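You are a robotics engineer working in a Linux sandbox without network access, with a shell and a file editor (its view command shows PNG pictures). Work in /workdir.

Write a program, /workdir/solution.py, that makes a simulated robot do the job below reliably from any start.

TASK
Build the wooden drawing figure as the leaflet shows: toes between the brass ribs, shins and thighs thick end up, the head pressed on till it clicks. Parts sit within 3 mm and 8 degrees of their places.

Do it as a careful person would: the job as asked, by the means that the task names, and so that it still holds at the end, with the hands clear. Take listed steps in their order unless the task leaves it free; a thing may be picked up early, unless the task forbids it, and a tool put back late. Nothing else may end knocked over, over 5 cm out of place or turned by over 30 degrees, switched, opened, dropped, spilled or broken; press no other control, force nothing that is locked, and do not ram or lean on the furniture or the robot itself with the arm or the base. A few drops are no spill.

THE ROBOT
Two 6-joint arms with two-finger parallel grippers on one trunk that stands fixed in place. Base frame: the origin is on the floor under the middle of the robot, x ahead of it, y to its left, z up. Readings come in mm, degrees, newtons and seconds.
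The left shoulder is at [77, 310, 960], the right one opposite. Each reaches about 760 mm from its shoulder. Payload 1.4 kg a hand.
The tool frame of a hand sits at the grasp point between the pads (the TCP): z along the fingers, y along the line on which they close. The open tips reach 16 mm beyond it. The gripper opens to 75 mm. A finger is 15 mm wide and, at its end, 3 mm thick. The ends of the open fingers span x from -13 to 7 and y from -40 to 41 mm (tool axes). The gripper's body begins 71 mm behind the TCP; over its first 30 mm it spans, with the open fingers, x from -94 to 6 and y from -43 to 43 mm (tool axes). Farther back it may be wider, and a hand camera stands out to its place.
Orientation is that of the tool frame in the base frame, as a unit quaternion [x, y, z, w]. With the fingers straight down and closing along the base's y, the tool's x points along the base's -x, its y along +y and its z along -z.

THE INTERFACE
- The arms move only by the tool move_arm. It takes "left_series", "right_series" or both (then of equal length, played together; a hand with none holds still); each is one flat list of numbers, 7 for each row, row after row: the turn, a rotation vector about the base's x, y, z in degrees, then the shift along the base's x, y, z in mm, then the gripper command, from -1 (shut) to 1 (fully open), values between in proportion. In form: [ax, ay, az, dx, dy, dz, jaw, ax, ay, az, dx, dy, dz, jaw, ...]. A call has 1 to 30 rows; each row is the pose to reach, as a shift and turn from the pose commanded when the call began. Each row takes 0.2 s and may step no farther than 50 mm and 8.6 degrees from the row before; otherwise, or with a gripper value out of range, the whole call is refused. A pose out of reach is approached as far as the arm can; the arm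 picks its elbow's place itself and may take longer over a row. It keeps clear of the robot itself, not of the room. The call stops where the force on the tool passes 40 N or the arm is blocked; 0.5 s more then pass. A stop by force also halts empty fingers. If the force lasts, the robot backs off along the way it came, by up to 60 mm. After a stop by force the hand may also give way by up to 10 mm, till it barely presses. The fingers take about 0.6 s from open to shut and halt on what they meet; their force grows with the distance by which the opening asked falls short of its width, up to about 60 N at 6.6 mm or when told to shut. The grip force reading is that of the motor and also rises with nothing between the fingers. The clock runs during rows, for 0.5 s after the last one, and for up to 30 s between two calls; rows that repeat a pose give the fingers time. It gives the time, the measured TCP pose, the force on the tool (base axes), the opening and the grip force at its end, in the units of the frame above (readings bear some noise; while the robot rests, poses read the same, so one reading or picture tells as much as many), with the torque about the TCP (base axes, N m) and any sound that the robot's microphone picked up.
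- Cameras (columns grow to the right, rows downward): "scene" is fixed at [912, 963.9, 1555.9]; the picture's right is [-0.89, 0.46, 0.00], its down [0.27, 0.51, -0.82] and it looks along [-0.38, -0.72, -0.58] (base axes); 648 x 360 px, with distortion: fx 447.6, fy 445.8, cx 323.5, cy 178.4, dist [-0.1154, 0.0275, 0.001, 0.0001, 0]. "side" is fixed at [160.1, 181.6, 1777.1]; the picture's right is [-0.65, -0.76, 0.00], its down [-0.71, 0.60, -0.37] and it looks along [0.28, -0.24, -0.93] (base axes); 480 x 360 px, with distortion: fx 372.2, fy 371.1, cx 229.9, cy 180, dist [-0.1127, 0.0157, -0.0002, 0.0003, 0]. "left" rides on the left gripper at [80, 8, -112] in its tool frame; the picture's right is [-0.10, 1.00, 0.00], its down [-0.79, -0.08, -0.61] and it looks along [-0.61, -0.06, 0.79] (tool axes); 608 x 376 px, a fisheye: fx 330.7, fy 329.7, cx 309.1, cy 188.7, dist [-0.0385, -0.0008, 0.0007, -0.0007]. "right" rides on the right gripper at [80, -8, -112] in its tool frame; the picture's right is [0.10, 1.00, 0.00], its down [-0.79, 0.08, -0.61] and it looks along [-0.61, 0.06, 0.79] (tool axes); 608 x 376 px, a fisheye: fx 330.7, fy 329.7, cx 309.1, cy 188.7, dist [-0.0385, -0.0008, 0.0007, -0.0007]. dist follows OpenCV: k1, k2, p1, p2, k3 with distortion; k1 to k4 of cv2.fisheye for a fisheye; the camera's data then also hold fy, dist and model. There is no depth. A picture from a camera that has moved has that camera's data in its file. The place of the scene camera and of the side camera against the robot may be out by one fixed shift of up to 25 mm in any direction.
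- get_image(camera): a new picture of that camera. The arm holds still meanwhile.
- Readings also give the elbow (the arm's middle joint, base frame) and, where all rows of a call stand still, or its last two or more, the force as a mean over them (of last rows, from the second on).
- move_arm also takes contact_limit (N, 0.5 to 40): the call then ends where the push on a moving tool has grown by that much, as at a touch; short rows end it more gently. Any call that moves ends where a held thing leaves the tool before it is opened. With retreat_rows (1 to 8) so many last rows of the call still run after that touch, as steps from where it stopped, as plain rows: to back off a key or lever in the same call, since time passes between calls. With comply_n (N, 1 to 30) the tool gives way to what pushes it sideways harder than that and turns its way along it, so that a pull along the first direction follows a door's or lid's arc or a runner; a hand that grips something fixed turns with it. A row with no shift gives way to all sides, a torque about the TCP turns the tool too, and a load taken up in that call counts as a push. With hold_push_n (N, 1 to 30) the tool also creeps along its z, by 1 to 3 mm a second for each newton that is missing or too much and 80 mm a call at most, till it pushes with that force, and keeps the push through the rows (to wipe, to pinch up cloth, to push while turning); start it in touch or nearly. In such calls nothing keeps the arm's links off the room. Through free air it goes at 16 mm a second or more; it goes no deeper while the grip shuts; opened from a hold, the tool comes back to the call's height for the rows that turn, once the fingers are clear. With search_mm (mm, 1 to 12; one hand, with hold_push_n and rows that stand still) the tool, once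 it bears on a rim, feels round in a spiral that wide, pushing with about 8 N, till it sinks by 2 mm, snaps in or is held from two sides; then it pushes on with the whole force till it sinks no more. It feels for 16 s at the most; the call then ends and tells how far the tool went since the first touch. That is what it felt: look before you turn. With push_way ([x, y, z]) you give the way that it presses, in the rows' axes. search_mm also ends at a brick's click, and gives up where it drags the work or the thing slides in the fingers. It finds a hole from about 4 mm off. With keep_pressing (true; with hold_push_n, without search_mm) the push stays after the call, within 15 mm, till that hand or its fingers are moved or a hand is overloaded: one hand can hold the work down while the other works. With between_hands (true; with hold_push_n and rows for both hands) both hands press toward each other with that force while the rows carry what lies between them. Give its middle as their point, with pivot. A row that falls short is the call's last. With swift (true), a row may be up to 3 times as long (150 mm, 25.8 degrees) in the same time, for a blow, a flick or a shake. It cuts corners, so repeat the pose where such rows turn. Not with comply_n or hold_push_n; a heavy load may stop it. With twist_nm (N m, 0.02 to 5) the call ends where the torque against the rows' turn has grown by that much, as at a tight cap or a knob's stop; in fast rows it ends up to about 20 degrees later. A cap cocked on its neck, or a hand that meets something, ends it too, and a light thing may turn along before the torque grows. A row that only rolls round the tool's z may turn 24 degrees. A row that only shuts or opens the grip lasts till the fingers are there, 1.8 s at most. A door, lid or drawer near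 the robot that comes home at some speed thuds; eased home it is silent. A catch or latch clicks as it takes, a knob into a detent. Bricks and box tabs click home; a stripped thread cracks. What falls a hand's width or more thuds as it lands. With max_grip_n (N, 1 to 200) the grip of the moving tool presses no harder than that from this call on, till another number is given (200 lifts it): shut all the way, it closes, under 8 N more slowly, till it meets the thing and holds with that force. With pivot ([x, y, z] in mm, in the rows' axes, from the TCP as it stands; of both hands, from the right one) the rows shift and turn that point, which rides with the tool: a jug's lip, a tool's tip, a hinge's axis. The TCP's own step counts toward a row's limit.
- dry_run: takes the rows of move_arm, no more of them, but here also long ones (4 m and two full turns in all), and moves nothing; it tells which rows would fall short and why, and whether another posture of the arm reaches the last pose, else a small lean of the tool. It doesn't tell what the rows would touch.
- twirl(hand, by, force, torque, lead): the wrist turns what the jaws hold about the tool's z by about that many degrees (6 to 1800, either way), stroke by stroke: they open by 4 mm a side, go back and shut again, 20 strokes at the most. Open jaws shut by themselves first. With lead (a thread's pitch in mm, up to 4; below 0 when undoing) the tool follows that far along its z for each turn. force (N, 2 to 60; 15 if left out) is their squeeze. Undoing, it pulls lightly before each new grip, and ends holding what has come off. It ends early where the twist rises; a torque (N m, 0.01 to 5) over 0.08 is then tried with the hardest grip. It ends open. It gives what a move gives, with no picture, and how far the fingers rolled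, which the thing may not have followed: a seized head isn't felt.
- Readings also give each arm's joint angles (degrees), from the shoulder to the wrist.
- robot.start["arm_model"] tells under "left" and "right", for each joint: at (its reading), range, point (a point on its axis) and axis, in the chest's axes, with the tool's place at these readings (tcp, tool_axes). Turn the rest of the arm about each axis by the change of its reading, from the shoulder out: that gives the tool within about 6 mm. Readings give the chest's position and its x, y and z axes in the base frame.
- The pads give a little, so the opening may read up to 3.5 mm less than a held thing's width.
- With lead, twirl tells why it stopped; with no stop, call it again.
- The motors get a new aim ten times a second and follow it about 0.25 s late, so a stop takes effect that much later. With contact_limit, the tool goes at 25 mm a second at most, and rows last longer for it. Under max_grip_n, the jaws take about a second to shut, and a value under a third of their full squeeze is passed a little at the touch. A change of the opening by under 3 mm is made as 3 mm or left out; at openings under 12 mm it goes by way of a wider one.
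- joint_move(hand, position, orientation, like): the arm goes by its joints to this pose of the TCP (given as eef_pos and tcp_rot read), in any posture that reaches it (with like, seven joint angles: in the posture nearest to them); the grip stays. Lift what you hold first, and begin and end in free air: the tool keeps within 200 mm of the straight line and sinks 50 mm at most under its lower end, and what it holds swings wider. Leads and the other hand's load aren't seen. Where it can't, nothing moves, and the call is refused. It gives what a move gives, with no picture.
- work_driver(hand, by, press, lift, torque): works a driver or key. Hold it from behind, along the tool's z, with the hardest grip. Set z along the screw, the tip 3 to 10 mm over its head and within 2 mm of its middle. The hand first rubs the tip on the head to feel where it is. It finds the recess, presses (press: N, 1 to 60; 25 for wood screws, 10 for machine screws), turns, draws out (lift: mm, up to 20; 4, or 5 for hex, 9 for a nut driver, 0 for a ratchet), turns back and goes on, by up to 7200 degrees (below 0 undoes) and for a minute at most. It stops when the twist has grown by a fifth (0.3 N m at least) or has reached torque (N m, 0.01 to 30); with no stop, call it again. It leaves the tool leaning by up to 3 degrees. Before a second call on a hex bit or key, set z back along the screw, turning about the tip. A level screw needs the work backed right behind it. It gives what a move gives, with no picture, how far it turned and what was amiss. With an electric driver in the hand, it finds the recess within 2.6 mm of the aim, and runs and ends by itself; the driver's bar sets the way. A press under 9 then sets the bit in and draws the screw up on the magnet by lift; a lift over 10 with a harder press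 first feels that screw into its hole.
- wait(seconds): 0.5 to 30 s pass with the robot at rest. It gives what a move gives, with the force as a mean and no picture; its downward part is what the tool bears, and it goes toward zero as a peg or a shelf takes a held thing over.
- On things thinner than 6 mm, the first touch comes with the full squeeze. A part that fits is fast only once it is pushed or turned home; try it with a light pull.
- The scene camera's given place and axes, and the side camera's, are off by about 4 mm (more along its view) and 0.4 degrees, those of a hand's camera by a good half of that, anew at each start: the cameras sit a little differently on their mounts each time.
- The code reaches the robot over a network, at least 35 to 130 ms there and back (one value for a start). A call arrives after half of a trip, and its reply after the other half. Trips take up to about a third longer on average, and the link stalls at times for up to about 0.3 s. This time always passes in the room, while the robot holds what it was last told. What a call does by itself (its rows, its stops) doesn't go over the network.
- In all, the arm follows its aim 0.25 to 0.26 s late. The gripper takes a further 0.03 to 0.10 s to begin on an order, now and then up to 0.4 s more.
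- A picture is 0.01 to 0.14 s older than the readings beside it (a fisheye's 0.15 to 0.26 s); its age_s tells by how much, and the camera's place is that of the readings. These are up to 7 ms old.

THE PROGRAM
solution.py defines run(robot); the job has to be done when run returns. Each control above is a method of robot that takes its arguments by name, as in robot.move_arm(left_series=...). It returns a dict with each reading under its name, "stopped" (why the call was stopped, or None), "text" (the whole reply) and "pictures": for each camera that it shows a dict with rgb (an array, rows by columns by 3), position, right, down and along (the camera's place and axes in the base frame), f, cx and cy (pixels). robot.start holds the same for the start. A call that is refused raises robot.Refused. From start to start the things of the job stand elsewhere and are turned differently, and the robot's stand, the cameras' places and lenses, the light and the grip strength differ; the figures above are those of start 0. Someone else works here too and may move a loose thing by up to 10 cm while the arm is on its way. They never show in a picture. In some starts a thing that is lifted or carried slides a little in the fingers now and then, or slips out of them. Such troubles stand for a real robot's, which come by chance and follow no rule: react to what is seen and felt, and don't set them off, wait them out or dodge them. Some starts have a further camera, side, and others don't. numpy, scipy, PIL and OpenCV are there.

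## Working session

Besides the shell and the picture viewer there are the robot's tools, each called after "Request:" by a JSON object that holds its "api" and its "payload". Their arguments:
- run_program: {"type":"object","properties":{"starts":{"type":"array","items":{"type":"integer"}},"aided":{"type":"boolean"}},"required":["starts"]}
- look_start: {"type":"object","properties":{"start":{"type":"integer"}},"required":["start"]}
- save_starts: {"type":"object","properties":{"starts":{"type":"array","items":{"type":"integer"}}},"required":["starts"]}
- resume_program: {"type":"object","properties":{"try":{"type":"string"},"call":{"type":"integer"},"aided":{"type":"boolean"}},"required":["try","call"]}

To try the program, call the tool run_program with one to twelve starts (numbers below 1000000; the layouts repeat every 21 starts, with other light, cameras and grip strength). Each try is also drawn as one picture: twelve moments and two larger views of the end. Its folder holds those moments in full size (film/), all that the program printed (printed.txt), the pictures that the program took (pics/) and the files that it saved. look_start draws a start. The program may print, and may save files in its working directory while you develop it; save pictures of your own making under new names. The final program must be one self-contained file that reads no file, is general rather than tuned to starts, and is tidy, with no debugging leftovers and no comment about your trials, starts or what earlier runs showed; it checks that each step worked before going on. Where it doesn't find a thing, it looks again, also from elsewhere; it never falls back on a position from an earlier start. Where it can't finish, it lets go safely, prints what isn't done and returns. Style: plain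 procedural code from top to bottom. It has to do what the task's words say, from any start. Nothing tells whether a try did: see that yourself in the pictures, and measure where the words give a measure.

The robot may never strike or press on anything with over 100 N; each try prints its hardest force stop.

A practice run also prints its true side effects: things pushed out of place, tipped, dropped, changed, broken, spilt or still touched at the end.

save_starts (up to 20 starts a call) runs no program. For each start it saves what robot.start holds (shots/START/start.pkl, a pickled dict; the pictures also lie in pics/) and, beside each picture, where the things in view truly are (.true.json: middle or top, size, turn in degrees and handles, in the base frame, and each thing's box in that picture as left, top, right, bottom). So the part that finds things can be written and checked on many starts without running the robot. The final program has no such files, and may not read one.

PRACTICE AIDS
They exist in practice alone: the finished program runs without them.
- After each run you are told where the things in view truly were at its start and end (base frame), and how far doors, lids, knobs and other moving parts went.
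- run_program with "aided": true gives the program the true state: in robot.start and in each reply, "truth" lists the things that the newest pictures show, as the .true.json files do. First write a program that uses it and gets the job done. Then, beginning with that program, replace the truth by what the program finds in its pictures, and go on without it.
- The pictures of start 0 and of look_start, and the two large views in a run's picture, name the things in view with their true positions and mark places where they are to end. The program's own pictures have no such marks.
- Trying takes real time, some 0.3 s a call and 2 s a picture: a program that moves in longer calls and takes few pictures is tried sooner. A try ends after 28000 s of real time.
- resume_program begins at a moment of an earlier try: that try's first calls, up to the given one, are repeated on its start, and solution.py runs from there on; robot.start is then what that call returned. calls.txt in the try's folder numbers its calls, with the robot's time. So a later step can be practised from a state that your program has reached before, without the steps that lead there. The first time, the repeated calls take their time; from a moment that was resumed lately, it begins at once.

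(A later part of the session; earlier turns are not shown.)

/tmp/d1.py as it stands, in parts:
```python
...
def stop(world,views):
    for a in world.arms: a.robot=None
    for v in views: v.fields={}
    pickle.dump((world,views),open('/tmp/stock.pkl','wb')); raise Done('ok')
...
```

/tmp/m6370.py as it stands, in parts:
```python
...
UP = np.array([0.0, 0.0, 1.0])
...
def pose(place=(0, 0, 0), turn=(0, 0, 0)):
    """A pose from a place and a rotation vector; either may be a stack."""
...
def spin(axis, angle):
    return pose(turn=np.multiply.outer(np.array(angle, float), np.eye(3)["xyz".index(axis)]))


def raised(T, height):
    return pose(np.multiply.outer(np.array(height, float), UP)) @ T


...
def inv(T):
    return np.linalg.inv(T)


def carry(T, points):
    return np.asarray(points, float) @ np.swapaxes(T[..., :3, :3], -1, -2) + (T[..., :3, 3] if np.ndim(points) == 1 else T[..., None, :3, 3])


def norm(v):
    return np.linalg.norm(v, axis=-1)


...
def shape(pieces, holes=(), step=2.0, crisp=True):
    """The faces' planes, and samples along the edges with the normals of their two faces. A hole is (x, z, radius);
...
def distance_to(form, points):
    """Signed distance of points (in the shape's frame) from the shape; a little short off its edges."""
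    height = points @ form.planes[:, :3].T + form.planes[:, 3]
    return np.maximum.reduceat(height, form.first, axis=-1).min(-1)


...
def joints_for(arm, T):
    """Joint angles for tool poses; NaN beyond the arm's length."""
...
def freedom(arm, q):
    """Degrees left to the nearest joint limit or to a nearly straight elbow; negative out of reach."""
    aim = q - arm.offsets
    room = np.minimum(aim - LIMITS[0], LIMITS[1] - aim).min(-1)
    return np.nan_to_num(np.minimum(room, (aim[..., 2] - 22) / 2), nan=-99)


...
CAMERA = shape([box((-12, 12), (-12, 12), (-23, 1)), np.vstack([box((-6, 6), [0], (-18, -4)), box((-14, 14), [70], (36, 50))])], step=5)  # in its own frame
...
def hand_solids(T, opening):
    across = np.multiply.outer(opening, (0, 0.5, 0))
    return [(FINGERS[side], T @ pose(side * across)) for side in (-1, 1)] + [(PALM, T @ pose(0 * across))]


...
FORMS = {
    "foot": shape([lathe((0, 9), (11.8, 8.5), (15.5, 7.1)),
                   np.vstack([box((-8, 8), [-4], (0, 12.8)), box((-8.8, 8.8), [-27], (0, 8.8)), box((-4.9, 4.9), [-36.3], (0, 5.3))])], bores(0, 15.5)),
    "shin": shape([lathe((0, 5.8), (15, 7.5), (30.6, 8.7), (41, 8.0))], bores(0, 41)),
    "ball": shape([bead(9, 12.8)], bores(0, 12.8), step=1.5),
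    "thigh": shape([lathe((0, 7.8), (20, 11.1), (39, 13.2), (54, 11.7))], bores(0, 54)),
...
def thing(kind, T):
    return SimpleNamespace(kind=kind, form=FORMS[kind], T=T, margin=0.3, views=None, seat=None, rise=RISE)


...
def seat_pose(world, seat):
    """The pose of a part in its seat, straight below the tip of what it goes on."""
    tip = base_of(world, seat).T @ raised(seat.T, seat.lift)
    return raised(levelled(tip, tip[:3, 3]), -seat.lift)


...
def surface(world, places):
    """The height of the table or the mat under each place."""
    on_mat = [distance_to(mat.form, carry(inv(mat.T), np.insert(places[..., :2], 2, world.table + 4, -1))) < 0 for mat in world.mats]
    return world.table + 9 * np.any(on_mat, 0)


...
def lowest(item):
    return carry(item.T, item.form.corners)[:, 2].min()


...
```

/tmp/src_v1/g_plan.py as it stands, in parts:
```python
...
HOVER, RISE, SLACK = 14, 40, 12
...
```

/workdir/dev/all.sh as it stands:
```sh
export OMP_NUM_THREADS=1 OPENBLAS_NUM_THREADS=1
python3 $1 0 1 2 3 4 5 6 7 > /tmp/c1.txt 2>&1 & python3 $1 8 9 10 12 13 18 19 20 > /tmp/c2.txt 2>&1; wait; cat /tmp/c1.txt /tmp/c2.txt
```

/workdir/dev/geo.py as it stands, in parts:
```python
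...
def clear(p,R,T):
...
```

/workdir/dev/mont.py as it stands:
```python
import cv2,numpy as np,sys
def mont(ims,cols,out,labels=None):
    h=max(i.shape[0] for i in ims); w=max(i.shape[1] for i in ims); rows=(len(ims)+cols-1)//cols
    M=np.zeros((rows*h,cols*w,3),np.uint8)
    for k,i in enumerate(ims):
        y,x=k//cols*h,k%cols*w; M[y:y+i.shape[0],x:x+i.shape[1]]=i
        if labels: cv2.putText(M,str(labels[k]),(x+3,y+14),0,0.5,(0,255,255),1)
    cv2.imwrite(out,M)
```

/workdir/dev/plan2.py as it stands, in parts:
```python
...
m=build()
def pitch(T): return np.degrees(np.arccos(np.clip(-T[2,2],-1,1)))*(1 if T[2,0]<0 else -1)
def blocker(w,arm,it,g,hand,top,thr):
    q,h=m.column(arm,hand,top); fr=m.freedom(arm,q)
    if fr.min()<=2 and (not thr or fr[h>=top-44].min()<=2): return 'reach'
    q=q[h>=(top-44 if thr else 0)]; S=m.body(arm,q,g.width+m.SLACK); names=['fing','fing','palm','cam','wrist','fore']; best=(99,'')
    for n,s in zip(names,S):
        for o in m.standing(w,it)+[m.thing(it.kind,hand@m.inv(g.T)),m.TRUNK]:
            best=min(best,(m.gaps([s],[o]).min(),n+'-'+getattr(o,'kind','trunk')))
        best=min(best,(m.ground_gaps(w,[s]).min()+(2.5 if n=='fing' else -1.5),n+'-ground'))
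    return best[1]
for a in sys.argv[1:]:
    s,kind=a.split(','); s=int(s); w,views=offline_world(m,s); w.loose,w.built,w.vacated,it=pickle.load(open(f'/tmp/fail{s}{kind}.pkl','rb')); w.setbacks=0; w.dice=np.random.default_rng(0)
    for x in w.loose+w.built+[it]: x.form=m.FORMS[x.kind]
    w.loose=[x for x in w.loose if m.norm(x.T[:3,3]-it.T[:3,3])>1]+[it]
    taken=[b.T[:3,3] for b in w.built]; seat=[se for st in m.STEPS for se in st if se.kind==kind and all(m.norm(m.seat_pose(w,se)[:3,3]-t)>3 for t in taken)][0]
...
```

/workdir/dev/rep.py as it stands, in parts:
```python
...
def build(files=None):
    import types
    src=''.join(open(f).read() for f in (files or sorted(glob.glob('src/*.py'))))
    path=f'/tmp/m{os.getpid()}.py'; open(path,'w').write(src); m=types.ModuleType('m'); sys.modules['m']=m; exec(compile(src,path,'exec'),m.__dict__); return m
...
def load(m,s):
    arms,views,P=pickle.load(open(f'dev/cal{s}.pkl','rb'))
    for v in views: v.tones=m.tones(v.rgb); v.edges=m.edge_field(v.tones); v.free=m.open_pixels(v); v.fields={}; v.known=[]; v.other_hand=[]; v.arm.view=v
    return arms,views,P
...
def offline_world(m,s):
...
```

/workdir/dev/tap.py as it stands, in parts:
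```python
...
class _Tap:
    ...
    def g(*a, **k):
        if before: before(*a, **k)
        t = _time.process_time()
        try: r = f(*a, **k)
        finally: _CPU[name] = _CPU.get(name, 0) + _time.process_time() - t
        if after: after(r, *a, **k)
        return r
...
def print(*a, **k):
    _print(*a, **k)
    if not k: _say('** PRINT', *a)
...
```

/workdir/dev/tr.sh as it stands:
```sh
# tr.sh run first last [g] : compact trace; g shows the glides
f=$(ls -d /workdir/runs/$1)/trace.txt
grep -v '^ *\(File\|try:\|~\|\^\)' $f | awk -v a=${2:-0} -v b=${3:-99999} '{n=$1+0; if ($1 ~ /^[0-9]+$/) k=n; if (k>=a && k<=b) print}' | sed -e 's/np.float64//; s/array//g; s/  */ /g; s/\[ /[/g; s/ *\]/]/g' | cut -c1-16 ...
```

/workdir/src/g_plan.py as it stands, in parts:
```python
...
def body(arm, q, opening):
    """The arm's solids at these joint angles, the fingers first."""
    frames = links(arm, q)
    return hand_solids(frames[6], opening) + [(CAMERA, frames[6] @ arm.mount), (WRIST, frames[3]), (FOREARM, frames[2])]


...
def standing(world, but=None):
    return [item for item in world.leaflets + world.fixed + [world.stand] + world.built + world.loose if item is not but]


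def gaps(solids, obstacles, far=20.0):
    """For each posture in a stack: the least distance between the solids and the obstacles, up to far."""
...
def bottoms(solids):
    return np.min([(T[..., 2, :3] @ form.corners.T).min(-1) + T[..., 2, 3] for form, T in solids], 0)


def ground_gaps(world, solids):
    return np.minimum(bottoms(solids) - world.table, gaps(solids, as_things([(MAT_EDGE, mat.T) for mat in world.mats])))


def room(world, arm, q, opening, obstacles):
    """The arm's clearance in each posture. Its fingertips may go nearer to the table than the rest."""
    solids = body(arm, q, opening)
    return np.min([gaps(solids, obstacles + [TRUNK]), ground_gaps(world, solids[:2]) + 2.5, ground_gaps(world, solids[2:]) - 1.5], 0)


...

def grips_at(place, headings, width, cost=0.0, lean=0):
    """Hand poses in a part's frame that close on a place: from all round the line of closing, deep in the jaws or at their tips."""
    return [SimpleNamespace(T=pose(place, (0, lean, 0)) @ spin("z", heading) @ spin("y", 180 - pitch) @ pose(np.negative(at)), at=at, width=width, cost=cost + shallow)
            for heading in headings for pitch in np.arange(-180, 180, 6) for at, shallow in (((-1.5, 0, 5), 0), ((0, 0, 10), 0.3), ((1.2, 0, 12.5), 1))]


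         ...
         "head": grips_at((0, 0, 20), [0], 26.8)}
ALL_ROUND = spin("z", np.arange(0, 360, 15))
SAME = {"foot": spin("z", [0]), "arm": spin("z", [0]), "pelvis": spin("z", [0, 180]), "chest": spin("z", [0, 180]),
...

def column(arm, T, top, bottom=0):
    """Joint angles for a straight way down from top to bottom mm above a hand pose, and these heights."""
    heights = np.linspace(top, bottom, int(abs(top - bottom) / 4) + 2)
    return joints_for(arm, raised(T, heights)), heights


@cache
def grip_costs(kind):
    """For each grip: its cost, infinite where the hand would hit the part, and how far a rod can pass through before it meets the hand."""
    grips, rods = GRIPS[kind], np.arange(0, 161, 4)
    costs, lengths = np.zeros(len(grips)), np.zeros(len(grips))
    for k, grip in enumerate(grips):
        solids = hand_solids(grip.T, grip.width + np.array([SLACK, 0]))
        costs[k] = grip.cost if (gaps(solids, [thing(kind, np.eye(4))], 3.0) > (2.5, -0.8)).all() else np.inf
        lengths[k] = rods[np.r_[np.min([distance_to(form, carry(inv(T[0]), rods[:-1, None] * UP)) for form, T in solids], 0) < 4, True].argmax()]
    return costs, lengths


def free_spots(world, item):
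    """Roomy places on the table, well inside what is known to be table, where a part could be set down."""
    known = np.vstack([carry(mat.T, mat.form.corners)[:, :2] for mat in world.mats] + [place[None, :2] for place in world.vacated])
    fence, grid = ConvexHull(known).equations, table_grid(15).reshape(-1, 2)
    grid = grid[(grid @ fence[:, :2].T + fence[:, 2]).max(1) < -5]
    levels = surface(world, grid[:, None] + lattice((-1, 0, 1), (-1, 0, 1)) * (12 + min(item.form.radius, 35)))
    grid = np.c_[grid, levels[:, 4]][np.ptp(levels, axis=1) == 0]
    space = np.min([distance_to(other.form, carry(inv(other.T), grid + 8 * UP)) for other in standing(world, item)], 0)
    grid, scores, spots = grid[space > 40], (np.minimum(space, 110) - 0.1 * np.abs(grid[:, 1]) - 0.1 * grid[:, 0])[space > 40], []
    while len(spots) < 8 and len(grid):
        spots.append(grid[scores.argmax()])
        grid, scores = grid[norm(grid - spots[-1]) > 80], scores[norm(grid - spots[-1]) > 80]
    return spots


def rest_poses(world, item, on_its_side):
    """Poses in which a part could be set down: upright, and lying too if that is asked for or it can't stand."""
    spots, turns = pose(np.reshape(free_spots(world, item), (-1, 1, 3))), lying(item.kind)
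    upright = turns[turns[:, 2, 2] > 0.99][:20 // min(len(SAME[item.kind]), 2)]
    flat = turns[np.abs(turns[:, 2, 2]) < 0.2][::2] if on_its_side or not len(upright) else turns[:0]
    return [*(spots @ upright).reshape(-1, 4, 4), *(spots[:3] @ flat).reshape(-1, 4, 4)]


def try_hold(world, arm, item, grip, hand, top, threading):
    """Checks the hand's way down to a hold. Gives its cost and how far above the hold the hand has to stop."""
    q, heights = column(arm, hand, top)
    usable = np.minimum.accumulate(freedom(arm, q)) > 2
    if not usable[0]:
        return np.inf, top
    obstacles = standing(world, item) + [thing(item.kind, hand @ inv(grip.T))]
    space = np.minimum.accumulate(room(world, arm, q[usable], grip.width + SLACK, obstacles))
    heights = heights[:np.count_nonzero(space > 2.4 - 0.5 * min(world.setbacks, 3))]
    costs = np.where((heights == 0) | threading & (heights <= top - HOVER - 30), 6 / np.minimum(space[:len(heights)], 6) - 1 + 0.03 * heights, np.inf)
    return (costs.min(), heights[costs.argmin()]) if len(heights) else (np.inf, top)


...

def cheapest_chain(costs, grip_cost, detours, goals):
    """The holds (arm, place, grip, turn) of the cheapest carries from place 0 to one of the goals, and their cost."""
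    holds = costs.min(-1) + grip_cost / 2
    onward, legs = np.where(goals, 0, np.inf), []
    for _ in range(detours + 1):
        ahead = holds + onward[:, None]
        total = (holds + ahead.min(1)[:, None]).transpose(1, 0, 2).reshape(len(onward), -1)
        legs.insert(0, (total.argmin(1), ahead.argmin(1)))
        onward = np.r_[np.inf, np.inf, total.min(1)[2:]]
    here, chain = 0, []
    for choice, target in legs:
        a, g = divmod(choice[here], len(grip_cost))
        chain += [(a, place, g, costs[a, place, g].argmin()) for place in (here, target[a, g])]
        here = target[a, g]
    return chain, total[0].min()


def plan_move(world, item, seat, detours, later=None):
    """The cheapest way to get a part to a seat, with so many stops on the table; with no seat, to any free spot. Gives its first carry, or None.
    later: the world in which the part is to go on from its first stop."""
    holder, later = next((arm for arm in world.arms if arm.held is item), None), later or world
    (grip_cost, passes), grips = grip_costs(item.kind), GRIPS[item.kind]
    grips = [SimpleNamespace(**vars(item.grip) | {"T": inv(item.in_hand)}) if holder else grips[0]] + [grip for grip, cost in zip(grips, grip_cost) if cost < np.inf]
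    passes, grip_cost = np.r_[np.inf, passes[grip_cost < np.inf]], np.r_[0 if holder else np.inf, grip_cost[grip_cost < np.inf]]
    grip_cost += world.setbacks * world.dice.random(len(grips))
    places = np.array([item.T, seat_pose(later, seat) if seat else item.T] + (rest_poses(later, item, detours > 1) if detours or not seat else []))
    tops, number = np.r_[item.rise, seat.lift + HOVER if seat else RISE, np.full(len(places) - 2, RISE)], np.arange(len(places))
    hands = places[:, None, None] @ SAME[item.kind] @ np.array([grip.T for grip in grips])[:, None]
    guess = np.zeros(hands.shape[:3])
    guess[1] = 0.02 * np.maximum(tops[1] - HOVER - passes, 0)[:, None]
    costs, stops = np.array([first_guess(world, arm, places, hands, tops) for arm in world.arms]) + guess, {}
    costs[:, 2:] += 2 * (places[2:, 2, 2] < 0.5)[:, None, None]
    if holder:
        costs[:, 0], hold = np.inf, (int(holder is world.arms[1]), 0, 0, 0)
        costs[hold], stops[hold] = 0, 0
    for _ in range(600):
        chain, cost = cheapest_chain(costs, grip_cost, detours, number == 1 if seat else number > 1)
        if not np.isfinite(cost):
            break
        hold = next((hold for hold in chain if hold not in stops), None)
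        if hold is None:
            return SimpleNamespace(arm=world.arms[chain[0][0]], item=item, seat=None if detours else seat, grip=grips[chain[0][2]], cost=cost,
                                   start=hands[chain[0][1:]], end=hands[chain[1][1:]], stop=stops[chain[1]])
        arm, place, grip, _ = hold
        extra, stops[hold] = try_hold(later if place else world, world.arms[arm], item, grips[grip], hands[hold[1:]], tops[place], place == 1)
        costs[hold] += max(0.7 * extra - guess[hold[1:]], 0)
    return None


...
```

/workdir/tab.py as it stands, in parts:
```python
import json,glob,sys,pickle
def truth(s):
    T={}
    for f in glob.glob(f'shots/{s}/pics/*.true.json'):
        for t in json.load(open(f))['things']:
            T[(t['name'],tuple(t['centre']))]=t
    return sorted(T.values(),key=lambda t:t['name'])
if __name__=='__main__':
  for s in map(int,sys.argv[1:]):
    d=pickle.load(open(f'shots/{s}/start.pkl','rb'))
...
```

```bash
cd /workdir; sh dev/tr.sh 027_start5 0 999 g | cut -c1-200 | tail -50; ls runs/02[2-7]*/h*.pkl 2>/dev/null | wc -l; ls cases | wc -l; python3 - <<'E'
import pickle
L=pickle.load(open('/workdir/runs/027_start5/log.pkl','rb'))
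for i,(n,k,r) in enumerate(L):
    if not isinstance(r,str) and 'heard' in r.get('text',''): print(i,r['text'][:900]); print([k for k in r])
E
```

```text
 7 examine head conf 0.71 [537.6 -230.7 736.] tilt 1.8 hd -0.9 [72, 66] 
 7 take head right pitch 54>54 w 26.8 stop 0 cost 0.3 seat [513.3 -76.5 1004.8]
 11 take head conf 0.68 [537.5 -230.2 736.2] tilt 0.0 hd -1.0 [68] 
     | 770 [-0.3 -0.6 -0.1] | 766 [-0.2 1.8 -1.6] | 762 [0.8 1. 1.9] | 757 [-0.3 0.6 -0.4] | 797 [-0.1 -0. -0.5]
 17 width 25.0
 35 fit_figure chest conf 0.52 [518.8 -74.8 925.4] tilt 0.3 hd 96.6 [54, 49, 48] 
 35 fit_hold head conf 0.58 [518.6 -75. 993.7] tilt 2.2 hd 53.3 [62, 59, 29] [74. 79.]
 35 in hand [-0.6 0.3 2.6] [1.4 0.6 -1.2] off [-0.3 0.2 10.4] [-2.1 0.4 0.]
     | 1017 [-0.1 -1. -4.2] | 1013 [0.1 0.1 1.6] | 1009 [0.2 0.4 1.3]
 48 fit_figure chest conf 0.52 [518.4 -73.9 925.4] tilt 0.6 hd 96.3 [53, 54, 47] 
 48 fit_hold head conf 0.53 [517. -74.9 987.] tilt 5.2 hd 52.0 [55, 54, 30] [76. 76.]
 48 in hand [0.6 0. 0.] [0.2 4.9 2.3] off [-1.3 -0.3 3.5] [-0.3 5.2 0.]
     | 1017 [-0.2 0.1 -2.3] | 1013 [-0.1 0.1 0.4] | 1009 [-0.6 0.5 0.9] | 1017 [0.4 0.4 0.4] | 1013 [-0.5 -0.2 0.2] | 1009 [-0.1 -0.1 1.]
 64 fit_figure chest conf 0.52 [519.3 -73.9 925.4] tilt 0.7 hd 95.4 [55, 52, 46] 
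 64 fit_hold head conf 0.55 [519.1 -75.2 987.8] tilt 5.2 hd 54.5 [58, 54, 35] [65. 66.]
 64 in hand [0.2 -0.1 -0.9] [-1.1 -4.6 -3.3] off [0.3 -0.2 4.2] [-0.2 -5.2 0.]
     | 1005 [1.1 -0. 3.]
 69 3 [0.5 -0.5 0.7] [0. -0.1 0.3] [-2.06, -0.06, 3.7] 25.0
 72 6 [0.2 -0.5 -0.2] [-0.1 0.3 0.2] [-0.06, 0.04, 6.87] 25.0
 75 10 [-0.5 -1.4 -2.2] [-0.4 0.6 0.2] [-0.39, 0.75, 11.62] 25.0
 78 !! stopped in row 8 (right hand): the arm was blocked; the commanded pose is now the measured one heard: snap / stopped in row 8 (right hand): the arm was blocke
 78 15 [2.5 0.5 1.3] [0.1 -0.4 0.2] [-0.58, -0.44, 16.43] 25.0
 81 !! stopped in row 11 (right hand): the arm was blocked; the commanded pose is now the measured one stopped in row 11 (right hand): the arm was blocked; the comma
 81 20 [6.5 1.4 -0.1] [-0.2 -0.8 0.4] [2.01, 1.64, 21.98] 25.0
 84 !! stopped in row 11 (right hand): the arm was blocked; the commanded pose is now the measured one stopped in row 11 (right hand): the arm was blocked; the comma
 84 25 [11.7 3.1 -0.3] [-0. -1.7 0.1] [-1.46, -0.77, 27.25] 25.0
 87 !! stopped in row 9 (right hand): the arm was blocked; the commanded pose is now the measured one stopped in row 9 (right hand): the arm was blocked; the command
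 87 30 [12.7 4.1 -1.1] [0.2 -1.9 0.] None 25.0
 90 !! stopped in row 8 (right hand): the arm was blocked; the commanded pose is now the measured one stopped in row 8 (right hand): the arm was blocked; the command
     | 1046 [-6.2 -3.5 -15.5]
 99 real 225 cpu 10 {'route': 4, 'photograph': 1, 'look': 5, 'search': 1, 'fit': 1, 'agreement': 0, 'plan_move': 0, 'glide': 0, 'take': 0, 'fit_hold': 2, 'sight_in':
14
55
77 clock: 2700.3
left_eef_pos: [392.8, -20.9, 1031.1]
left_tcp_rot: [0.177, 0.79, -0.209, 0.548]
left_force: [-0.1, 0.0, -0.2]
left_mean force: [2.62, -1.98, 0.1]
left_ft_torque: [0.01, -0.01, 0.02]
left_width: 44.0
left_finger_force: 0.0
left_joint angles: [47.6, -2.4, 0.0, 123.6, -12.6, 103.4, 12.7]
left_elbow: [66.0, 292.8, 1224.0]
right_eef_pos: [521.9, -90.6, 999.0]
right_tcp_rot: [-0.178, 0.88, 0.104, 0.429]
right_force: [-0.2, -0.7, -0.3]
right_mean force: [-0.58, -0.44, 16.43]
right_ft_torque: [0.09, -0.1, 0.11]
right_width: 25.0
right_finger_force: 40.4
right_joint angles: [24.0, 16.2, 0.0, 95.1, 16.3, 89.2, 1.6]
right_elbow: [145.9, -262.1, 1214.1]
right joints allow a turn about the tool's z of: [120.0, -120.0]
chest position: [-0.0, -0.0, 960.0]
chest axes: [[1.0, 0.0, 0.0], [0.0, 1.0, 0.0], [0.0, 0.0, 1.0]]
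heard: snap
stops so far: 1
stopped in row 8 (right hand): the arm was 
['stopped', 'text', 'clock', 'left_eef_pos', 'left_tcp_rot', 'left_force', 'left_mean force', 'left_ft_torque', 'left_width', 'left_finger_force', 'left_joint angles', 'left_elbow', 'right_eef_pos', 'right_tcp_rot', 'right_force', 'right_mean force', 'right_ft_torque', 'right_width', 'right_finger_force', 'right_joint angles', 'right_elbow', "right joints allow a turn about the tool's z of", 'chest position', 'chest axes', 'heard', 'stops so far', 'stopped in row 8 (right hand)', 'pictures']
```

```bash
cd /workdir; cp -r src /tmp/src_v3; python3 - <<'E'
s=open('src/g_plan.py').read()
a=s.index("def grips_at"); b=s.index("ALL_ROUND = ")
s=s[:a]+'''def grips_at(place, headings, width, cost=0.0, lean=(0, 0, 0)):
    """Hand poses in a part's frame that close on a place: from all round the line of closing, deep in the jaws or at their tips."""
    return [SimpleNamespace(T=pose(place, lean) @ spin("z", heading) @ spin("y", 180 - pitch) @ pose(np.negative(at)), at=at, width=width, cost=cost + shallow)
            for heading in headings for pitch in np.arange(-180, 180, 6) for at, shallow in (((-1.5, 0, 5), 0), ((0, 0, 10), 0.3), ((1.2, 0, 12.5), 1))]


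def end_to_end(length):
    return grips_at((0, 0, length / 2), [0], length, 4, (90, 0, 0))


GRIPS = {"foot": grips_at((0, -4, 7.5), (90, 270), 18) + grips_at((0, -18, 6), (90, 270), 17, 5) + grips_at((0, -13.6, 5), (0, 180), 45, 8),
         "shin": grips_at((0, 0, 30.6), [0], 17.4) + end_to_end(41),
         "ball": grips_at((0, 0, 6.4), [0], 18) + grips_at((0, 0, 6.4), [0], 18, 3, (25, 0, 0)) + end_to_end(12.8),
         "thigh": grips_at((0, 0, 39), [0], 26.4) + end_to_end(54),
         "pelvis": grips_at((0, 0, 12), [0], 29.4) + grips_at((0, 0, 55), (0, 90), 4.8, 0.5),
         "waist": grips_at((0, 0, 8), [0], 26) + grips_at((0, 0, 8), [0], 26, 3, (25, 0, 0)) + end_to_end(16),
         "chest": grips_at((0, 0, 31), [0], 32.4) + grips_at((0, 0, 56.5), (30, 60, 90, 120, 150), 12.2, 3),
         "arm": grips_at((15.5, 0, 0), (0, 180), 16.8) + grips_at((0, 0, 7.3), (-25, 0, 25, 155, 180, 205), 21.6, 1)
         + grips_at((22, 0, -30), np.arange(0, 360, 30), 13.4, 2, (0, -11.8, 0)),
         "head": grips_at((0, 0, 20), [0], 26.8) + end_to_end(36)}
'''+s[b:]
a=s.index("@cache\ndef grip_costs"); b=s.index("def free_spots")
s=s[:a]+'''@cache
def grip_costs(kind):
    """For each grip: its cost, infinite where the hand would hit the part, and how far up the bore's line a rod gets before it meets the hand."""
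    grips, rods = GRIPS[kind], np.arange(-20, 161, 4)
    costs, lengths = np.zeros(len(grips)), np.zeros(len(grips))
    for k, grip in enumerate(grips):
        solids = hand_solids(grip.T, grip.width + np.array([SLACK, 0]))
        costs[k] = grip.cost if (gaps(solids, [thing(kind, np.eye(4))], 3.0) > (2.5, -0.8)).all() else np.inf
        lengths[k] = rods[np.r_[np.min([distance_to(form, carry(inv(T[1]), rods[:-1, None] * UP)) for form, T in solids], 0) < 4, True].argmax()]
    return costs, lengths


def way_off(kind, grip, hand):
    """The direction in which the open hand gets clear of a part: upward if it can, else backward."""
    solids = hand_solids(raised(hand, np.arange(0, RISE + 1, 4)), grip.width + SLACK)
    return UP if gaps(solids, [thing(kind, hand @ inv(grip.T))], 3.0).min() > 2.4 else -hand[:3, 2]


'''+s[b:]
a=s.index("def try_hold"); b=s.index("def cheapest_chain")
s=s[:a]+'''def least_room(world):
    return 2.4 - 0.5 * min(world.setbacks, 3)


def try_hold(world, arm, item, grip, hand, top, threading):
    """Checks the hand's ways to and from a hold. Gives its cost and how far above the hold the hand has to stop."""
    heights, way = np.linspace(top, 0, int(top / 4) + 2), way_off(item.kind, grip, hand)
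    ways_in = np.linspace(0, RISE, 9)[:, None] * way if way is not UP else np.zeros((0, 3))
    q, heights = joints_for(arm, pose(np.vstack([ways_in, heights[:, None] * UP])) @ hand), np.r_[np.full(len(ways_in), np.inf), heights]
    usable = np.minimum.accumulate(freedom(arm, q)) > 2
    if not usable[0]:
        return np.inf, top
    space = np.minimum.accumulate(room(world, arm, q[usable], grip.width + SLACK, standing(world, item)))
    heights = heights[:np.count_nonzero(space > least_room(world))]
    may_stop = (heights == 0) | (threading and way is UP) & (heights <= top - HOVER - 30)
    costs = np.where(may_stop, 6 / np.minimum(space[:len(heights)], 6) - 1 + 0.03 * heights + (way is not UP), np.inf)
    return (costs.min(), heights[costs.argmin()]) if len(heights) else (np.inf, top)


def first_guess(world, arm, places, hands, tops):
    """For each place, grip and turn: the cost of the arm's posture there; infinite out of reach or where the table is in the way."""
    askew, costs = np.abs(hands[..., 2, 1]), np.full(hands.shape[:3], np.inf)
    sane = (hands[..., 2, 2] < 0.3) & (askew < np.where(np.arange(len(places)) < 2, 0.7, 0.5)[:, None, None])
    floor = surface(world, places[:, :3, 3])[np.nonzero(sane)[0]] + least_room(world)
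    solids = hand_solids(hands[sane], 30) + [(CAMERA, hands[sane] @ arm.mount)]
    sane[sane] = (bottoms(solids[:2]) + 2.5 > floor) & (bottoms(solids[2:]) - 1.5 > world.table + least_room(world))
    top = tops[np.nonzero(sane)[0]]
    free = np.min([freedom(arm, joints_for(arm, raised(hands[sane], height))) for height in (top, np.maximum(top - RISE, 0))], 0)
    costs[sane] = np.where(free > 2, 8 / np.maximum(free, 2) + 2 * askew[sane], np.inf)
    return costs


'''+s[b:]
a=s.index("def column"); b=s.index("@cache\ndef grip_costs")
s=s[:a]+s[b:]
s=s.replace("guess[1] = 0.02 * np.maximum(tops[1] - HOVER - passes, 0)[:, None]","guess[1] = np.where(passes > 0, 0.02 * np.maximum(tops[1] - HOVER - passes, 0), np.inf)[:, None]")
s=s.replace("rest_poses(later, item, detours > 1)","rest_poses(later, item, detours > 1 or item.T[2, 2] < 0.5)")
s=s.replace("""        costs[hold] += max(0.7 * extra - guess[hold[1:]], 0)
""","""        costs[hold] += max(0.7 * extra - guess[hold[1:]], 0)
        costs[arm, place] += 0.05 * min(extra, 4) * ((hands[place, ..., :3, :3] * hands[hold[1:]][:3, :3]).sum((-1, -2)) > 2.9)
""")
open('src/g_plan.py','w').write(s)
E
sh dev/all.sh dev/plan1.py
```

```text
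0  foot:l 48 f84 c4 w18 | foot:r -17>18 f88 c14 w45 | 19s
1  foot+:l 48 c5 w18 t8 | foot:FAIL | ball:FAIL t34 | AHEAD waist:FAIL t20 | waist:FAIL t19 | head:r 27>-78 c6 | 110s
2  foot:r 48 f92 c4 w18 | foot+:l 48 c5 w18 | 13s
3  foot:l 48 f108 c12 w17 | foot+:l 18 c4 w18 | 26s
4  foot:r 6 f112 c5 w18 | foot:r -22>-6 f108 c9 w18 | 20s
5  foot:r 48 f84 c4 w18 | foot:r 48 f84 c4 w18 | chest:r 60 c5 w12 | arm:l 83 c8 w13 | 7s
6  foot:r 48 f84 c4 w18 | foot+:l -6 c4 w18 | chest:r 24 c5 w12 | 12s
7  foot+:l 6 c5 w18 | foot+:l 18 c6 w18 | arm:r 72 c7 w13 | arm:FAIL | 15s
8  foot:l 48 f92 c4 w18 | foot+:l 22>6 c6 w18 | AHEAD chest:FAIL | chest:FAIL | 31s
9  foot:l 48 f36 c9 w17 | foot+:l 18 c4 w18 | chest:r 60 c5 w12 | arm:r 33 c5 w22 | 21s
10  foot:l 48 f92 c4 w18 | foot:l 48 f108 c11 w17 | AHEAD head+:r -13>2 c6 | arm:r 33 c5 w22 | 15s
12  foot:l 48 f92 c5 w18 | foot:l 48 f92 c5 w18 | pelvis+:r 43>-54 c3 w5 | arm:FAIL | 20s
13  foot:l 36 f96 c5 w18 | foot+:l -6 c5 w18 | AHEAD head+:l 42>-42 c5 | waist:r 21>54 f4 c5 | chest:r 66 c5 w12 | 16s
18  foot:l 48 f92 c4 w18 | foot:l 48 f96 c4 w18 | AHEAD waist+:r 0 c4 | chest:l 66 c5 w12 | head:l 27>-72 c6 | 26s
19  foot:l -12 f112 c7 w18 | foot+:l 12 c5 w18 | ball:FAIL | pelvis+:l 60 w5 | arm:FAIL | arm:FAIL | head:l 55>-30 c6 | 26s
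20  foot:l 49>60 f4 w18 | foot+:l 6>-0 c26 w45 | chest:r 66 c5 w12 | arm:r 56 c6 w22 | head:r 24>-66 c7 | 24s
```

```bash
cd /workdir; python3 - <<'E'
s=open('dev/plan2.py').read()
a=s.index("def blocker"); b=s.index("for a in sys.argv")
s=s[:a]+'''def blocker(w,arm,it,g,hand,top,thr):
    h=np.linspace(top,0,int(top/4)+2); way=m.way_off(it.kind,g,hand); P=m.raised(hand,h); tag=''
    if way is not m.UP: P=np.vstack([P,m.pose(np.linspace(0,40,9)[:,None]*way)@hand]); thr=False; tag='B:'
    elif thr: P=P[h>=top-44]
    q=m.joints_for(arm,P)
    if m.freedom(arm,q).min()<=2: return tag+'reach'
    S=m.body(arm,q,g.width+m.SLACK); names=['fing','fing','palm','cam','wrist','fore']; best=(99,'')
    for n,s in zip(names,S):
        for o in m.standing(w,it)+[m.TRUNK]:
            best=min(best,(m.gaps([s],[o]).min(),n+'-'+getattr(o,'kind','trunk')))
        best=min(best,(m.ground_gaps(w,[s]).min()+(2.5 if n=='fing' else -1.5),n+'-ground'))
    return tag+best[1]
'''+s[b:]
open('dev/plan2.py','w').write(s)
E
(OMP_NUM_THREADS=1 python3 dev/plan2.py 7,arm 1,waist 1,ball > /tmp/o1.txt 2>&1 &  OMP_NUM_THREADS=1 python3 dev/plan2.py 12,arm 19,arm 19,ball > /tmp/o2.txt 2>&1; wait; cat /tmp/o1.txt /tmp/o2.txt)
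```

```text
== 7,arm [ 600. -297.  848.] z [-0.01  0.07  1.  ] x [-0.07  0.99 -0.07] seat [529.  20. 948.] hd 106.0 leaflets [([765.0, 183.0], -2), ([780.0, -269.0], 180)]
  place 0 n 96 {'B:fing-holder': 26, 'B:wrist-arm': 17, 'fing-holder': 13, 'B:cam-ground': 3, 'B:reach': 1} ok 36 {('r', 13, 119): (15, 32), ('r', 22, -115): (24, 48), ('r', 22, -65): (36, 60), ('r', 22, 65): (48, 84)}
  place 1 n 182 {'B:fing-chest': 53, 'fing-chest': 17, 'B:reach': 9, 'palm-arm': 1} ok 102 {('l', 13, -90): (60, 96), ('l', 13, -61): (62, 92), ('l', 13, -31): (90, 90), ('l', 17, -90): (36, 96), ('l', 22, -90): (42, 96), ('l', 22, -65): (36, 60), ('r', 13, -31): (90, 96)}
== 1,waist [ 533. -314.  729.] z [0.51 0.01 0.86] x [ 0.02  1.   -0.02] seat [484.   7. 905.] hd -167.0 leaflets [([672.0, -234.0], 179), ([671.0, 320.0], -3)]
  place 0 n 537 {'wrist-leaflet': 106, 'palm-arm': 95, 'cam-arm': 38, 'fing-ground': 27, 'palm-holder': 14} ok 2 {('r', 26, 90): (30, 34)}
  place 1 n 3227 {'B:fing-pelvis': 158, 'B:reach': 15, 'B:wrist-leaflet': 1} ok 126 {('l', 26, 90): (36, 150), ('r', 26, 90): (26, 144)}
== 1,ball [547. 238. 733.] z [ 0.05 -0.99 -0.1 ] x [1.   0.05 0.04] seat [502.  11. 865.] hd -167.0 leaflets [([672.0, -234.0], 179), ([671.0, 320.0], -3)]
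  place 0 n 452 {'fing-ground': 123, 'palm-leaflet': 74, 'cam-ground': 10, 'palm-ground': 3} ok 90 {('l', 13, 90): (90, 90)}
  place 1 n 3512 {'B:fing-thigh': 86, 'B:fing-stand': 34, 'fing-stand': 29, 'B:fing-ball': 22, 'fing-ball': 22} ok 69 {('l', 18, 90): (30, 162), ('r', 18, 90): (30, 150)}
== 12,arm [ 619. -289.  846.] z [-0.    0.07  1.  ] x [ 0.01  1.   -0.07] seat [471.   7. 947.] hd 84.0 leaflets [([789.0, 180.0], -3), ([783.0, -280.0], 180)]
  place 0 n 82 {'B:fing-holder': 19, 'B:fore-arm': 11, 'fing-holder': 11, 'B:wrist-arm': 10, 'B:cam-ground': 2} ok 29 {('r', 13, -61): (62, 62), ('r', 13, 119): (15, 38), ('r', 22, -115): (30, 48), ('r', 22, 65): (48, 90)}
  place 1 n 326 {'B:fing-chest': 69, 'fing-chest': 18, 'B:reach': 11, 'palm-chest': 6, 'palm-arm': 5} ok 187 {('l', 13, -90): (60, 90), ('l', 13, -61): (62, 92), ('l', 13, 90): (12, 78), ('l', 17, -90): (36, 90), ('l', 17, 90): (24, 72), ('l', 22, -90): (36, 90), ('l', 22, -65): (30, 60), ('l', 22, 90): (24, 72), ('r', 22, 65): (30, 42), ('r', 22, 90): (36, 66)}
== 19,arm [ 591. -183.  849.] z [-0.    0.08  1.  ] x [ 0.    1.   -0.08] seat [436.  85. 951.] hd 160.0 leaflets [([794.0, 360.0], -3), ([786.0, -173.0], 180)]
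  place 0 n 85 {'B:fing-holder': 21, 'B:wrist-arm': 9, 'B:reach': 7, 'B:wrist-chest': 6, 'fing-holder': 3} ok 35 {('r', 13, 119): (15, 32), ('r', 22, -115): (24, 48), ('r', 22, 65): (30, 90)}
  place 1 n 364 {'B:fing-chest': 55, 'B:reach': 16, 'fing-chest': 3, 'B:fore-trunk': 3} ok 223 {('l', 13, -119): (68, 86), ('l', 13, -90): (60, 90), ('l', 13, -61): (68, 92), ('l', 17, -90): (18, 90), ('l', 22, -115): (18, 60), ('l', 22, -90): (18, 96), ('l', 22, -65): (18, 54), ('r', 13, -90): (60, 84), ('r', 13, -61): (62, 86), ('r', 13, -31): (90, 90), ('r', 13, 90): (30, 84), ('r', 17, -90): (60, 90), ('r', 17, 90): (42, 78), ('r', 22, -90): (60, 90), ('r', 22, -65): (36, 60), ('r', 22, 90): (42, 78)}
== 19,ball [725.  99. 723.] z [0. 0. 1.] x [ 0.55 -0.84  0.  ] seat [491.  64. 865.] hd -20.0 leaflets [([794.0, 360.0], -3), ([786.0, -173.0], 180)]
  place 0 n 4 {'palm-pelvis': 4} ok 0 {}
  place 1 n 3636 {'B:fing-thigh': 74, 'B:fing-stand': 29, 'fing-stand': 27, 'B:fing-ball': 26, 'fing-ball': 22} ok 97 {('l', 18, 90): (12, 168), ('r', 18, 90): (30, 150)}
```

```bash
cd /workdir; python3 - <<'E'
s=open('src/g_plan.py').read()
s=s.replace("grips_at((22, 0, -30), np.arange(0, 360, 30), 13.4, 2, (0, -11.8, 0))","grips_at((23.1, 0, -35), np.arange(0, 360, 30), 12.9, 2, (0, -11.8, 0))")
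a=s.index("def try_hold"); b=s.index("def first_guess")
s=s[:a]+'''def may_hold(world, arm, item, hands, openings):
    """The arm's clearance with the hand in each of these poses; none out of reach."""
    q, space = joints_for(arm, hands), np.zeros(len(hands))
    usable = freedom(arm, q) > 2
    space[usable] = room(world, arm, q[usable], np.broadcast_to(openings, len(q))[usable], standing(world, item))
    return space * (space > least_room(world))


def try_hold(world, arm, item, grip, hand, top, threading):
    """Checks the hand's ways to and from a hold. Gives its cost and how far above the hold the hand has to stop."""
    heights, way = np.linspace(top, 0, int(top / 4) + 2), way_off(item.kind, grip, hand)
    space = np.minimum.accumulate(may_hold(world, arm, item, raised(hand, heights), grip.width + SLACK * (way is UP)))
    if way is not UP:
        space = np.minimum(space, may_hold(world, arm, item, pose(np.linspace(0, RISE, 11)[:, None] * way) @ hand, grip.width + SLACK).min())
    may_stop = (space > 0) & ((heights == 0) | (threading and way is UP) & (heights <= top - HOVER - 30))
    costs = np.where(may_stop, 6 / np.clip(space, 0.5, 6) - 1 + 0.03 * heights + (way is not UP), np.inf)
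    return costs.min(), heights[costs.argmin()]


'''+s[b:]
s=s.replace("""        costs[arm, place] += 0.05 * min(extra, 4) * ((hands[place, ..., :3, :3] * hands[hold[1:]][:3, :3]).sum((-1, -2)) > 2.9)
""","""        if extra == np.inf:
            rivals = np.where(screened[arm, place], np.inf, costs[arm, place] + grip_cost[:, None])
            g, t = np.nonzero(rivals < np.sort(rivals, None)[100])
            highest_stop = max(tops[1] - HOVER - 30, 0) * (place == 1)
            blocked = may_hold(later if place else world, world.arms[arm], item, raised(hands[place, g, t], highest_stop), widths[g] + SLACK) == 0
            screened[arm, place, g, t], costs[arm, place, g[blocked], t[blocked]] = True, np.inf
""")
s=s.replace("""    if holder:
        costs[:, 0], hold""","""    screened, widths = np.zeros(costs.shape, bool), np.array([grip.width for grip in grips])
    if holder:
        costs[:, 0], hold""")
open('src/g_plan.py','w').write(s)
E
sh dev/all.sh dev/plan1.py
```

```text
0  foot:l 48 f84 c4 w18 | foot:r 16>30 f100 c13 w45 | 19s
1  foot+:l 30 c4 w18 | foot:FAIL | ball:FAIL t32 | AHEAD waist:FAIL | waist:FAIL | 70s
2  foot:r 48 f92 c4 w18 | foot+:l 48 c4 w18 | 13s
3  foot:l 48 f108 c12 w17 | foot+:l 0 c4 w18 | 28s
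4  foot:r 12 f112 c4 w18 | foot:r -22>-6 f108 c9 w18 | 25s
5  foot:r 48 f84 c3 w18 | foot:r 48 f84 c3 w18 | chest:r 60 c5 w12 | arm:r 69 c5 w13 | 8s
6  foot:r 48 f84 c4 w18 | foot+:l -6 c4 w18 | chest:r 24 c5 w12 | 15s
7  foot+:l 12 c4 w18 | foot+:l 48 c6 w18 | arm:r 74 c5 w13 | arm:r 75 c5 w13 | 14s
8  foot:r 30 f100 c4 w18 | foot+:l 22>6 c5 w18 | AHEAD chest:FAIL | chest:FAIL | 34s
9  foot:l 48 f36 c9 w17 | foot+:l 30 c4 w18 | chest:r 60 c5 w12 | 18s
10  foot:l 48 f92 c4 w18 | foot:l 48 f108 c10 w17 | AHEAD head+:r 7 c6 | 11s
12  foot:l 48 f92 c4 w18 | foot:l 48 f92 c4 w18 | pelvis+:r 43>-54 c3 w5 | arm:r 69 c5 w13 | 19s
13  foot:l 36 f96 c4 w18 | foot+:l 0 c4 w18 | AHEAD head+:l 42>-42 c4 | chest:r 66 c5 w12 | 13s
18  foot:l 48 f92 c4 w18 | foot:l 48 f96 c4 w18 | AHEAD waist+:r 0 c3 | chest:l 66 c5 w12 | head:l 27>-72 c5 | 23s
19  foot:l -12 f112 c5 w18 | foot+:l 0 c4 w18 | ball:FAIL | pelvis+:l 60 w5 | arm:r 74 c5 w13 | arm:r 74 c5 w13 | head:l 55>-30 c5 | 20s
20  foot:l 49>60 f4 w18 | foot+:l -12>-6 c25 w45 | chest:r 66 c5 w12 | arm:l 78 c5 w13 | head:r 24>-66 c5 | 16s
```

```bash
cd /workdir; cat > dev/plan3.py <<'E'
from rep import *
m=build()
def pitch(T): return np.degrees(np.arccos(np.clip(-T[2,2],-1,1)))*(1 if T[2,0]<0 else -1)
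for a in sys.argv[1:]:
    s,kind=a.split(','); s=int(s); w,views=offline_world(m,s); w.loose,w.built,w.vacated,it=pickle.load(open(f'/tmp/fail{s}{kind}.pkl','rb')); w.setbacks=0; w.dice=np.random.default_rng(0)
    for x in w.loose+w.built+[it]: x.form=m.FORMS[x.kind]
    w.loose=[x for x in w.loose if m.norm(x.T[:3,3]-it.T[:3,3])>1]+[it]
    taken=[b.T[:3,3] for b in w.built]; seat=[se for st in m.STEPS for se in st if se.kind==kind and all(m.norm(m.seat_pose(w,se)[:3,3]-t)>3 for t in taken)][0]
    print(a,'table',w.table,'lowest',m.lowest(it),'surface',m.surface(w,it.T[:2,3]),it.T[:3,3],it.T[:3,2], 'spots',len(m.free_spots(w,it)))
    f=m.try_hold; log=[]
    def th(world,arm,item,g,hand,top,thr):
        r=f(world,arm,item,g,hand,top,thr); log.append((arm.name[0],round(g.width),top,tuple(hand[:3,3].round(-1)),round(pitch(hand)),r[0])); return r
    m.try_hold=th
    for se,d in ((None,0),(seat,0),(seat,1)):
        log.clear(); t=time.time(); p=m.plan_move(w,it,se,d); print(bool(se),d,p and round(p.cost,1),len(log),sum(l[-1]<np.inf for l in log),'%.0fs'%(time.time()-t),log[-3:])
    m.try_hold=f
E
python3 dev/plan3.py 1,ball 1,waist 1,foot 2>&1 | sed 's/np.float64//g' | cut -c1-330
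```

```text
1,ball table 723.3654049940452 lowest 723.3654049940452 surface 723.3654049940452 [546.87 238.09 732.93] [ 0.05 -0.99 -0.1 ] spots 8
False 0 7.8 149 133 3s [('l', 13, np.int64(40), ((300.0), (0.0), (740.0)), 36, (inf)), ('l', 13, np.int64(40), ((300.0), (10.0), (740.0)), 36, (inf)), ('l', 13, np.int64(40), ((300.0), (90.0), (740.0)), 6, (0.0))]
True 0 None 5 0 0s [('l', 18, (40.0), ((550.0), (240.0), (740.0)), 24, (inf)), ('l', 18, (40.0), ((550.0), (230.0), (740.0)), 16, (inf)), ('l', 18, (40.0), ((550.0), (240.0), (740.0)), 22, (inf))]
True 1 None 600 562 10s [('l', 18, (40.0), ((300.0), (90.0), (740.0)), -30, (0.4800753816219827)), ('r', 18, (48.19999999999999), ((490.0), (10.0), (870.0)), 84, (0.7041339062917421)), ('r', 18, (48.19999999999999), ((490.0), (10.0), (870.0)), 84, (0.7041339062917428))]
1,waist table 723.3654049940452 lowest 723.3654049940452 surface 723.3654049940452 [ 532.51 -313.99  728.6 ] [0.51 0.01 0.86] spots 8
False 0 None 2 0 1s [('r', 26, np.int64(40), ((530.0), (-310.0), (750.0)), 23, (inf)), ('r', 26, np.int64(40), ((530.0), (-320.0), (750.0)), 19, (inf))]
True 0 None 12 2 1s [('r', 26, (40.0), ((540.0), (-320.0), (750.0)), -3, (1.3385345123422039)), ('r', 26, (88.4), ((480.0), (0.0), (920.0)), -30, (inf)), ('r', 26, (88.4), ((480.0), (0.0), (920.0)), -30, (inf))]
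True 1 None 2 0 0s [('r', 26, (40.0), ((530.0), (-310.0), (750.0)), 23, (inf)), ('r', 26, (40.0), ((530.0), (-320.0), (750.0)), 19, (inf))]
1,foot table 723.3654049940452 lowest 724.6538145405447 surface 732.3654049940452 [533.78 284.29 732.36] [0.42 0.   0.91] spots 8
False 0 None 0 0 0s []
True 0 None 0 0 0s []
True 1 None 0 0 0s []
```

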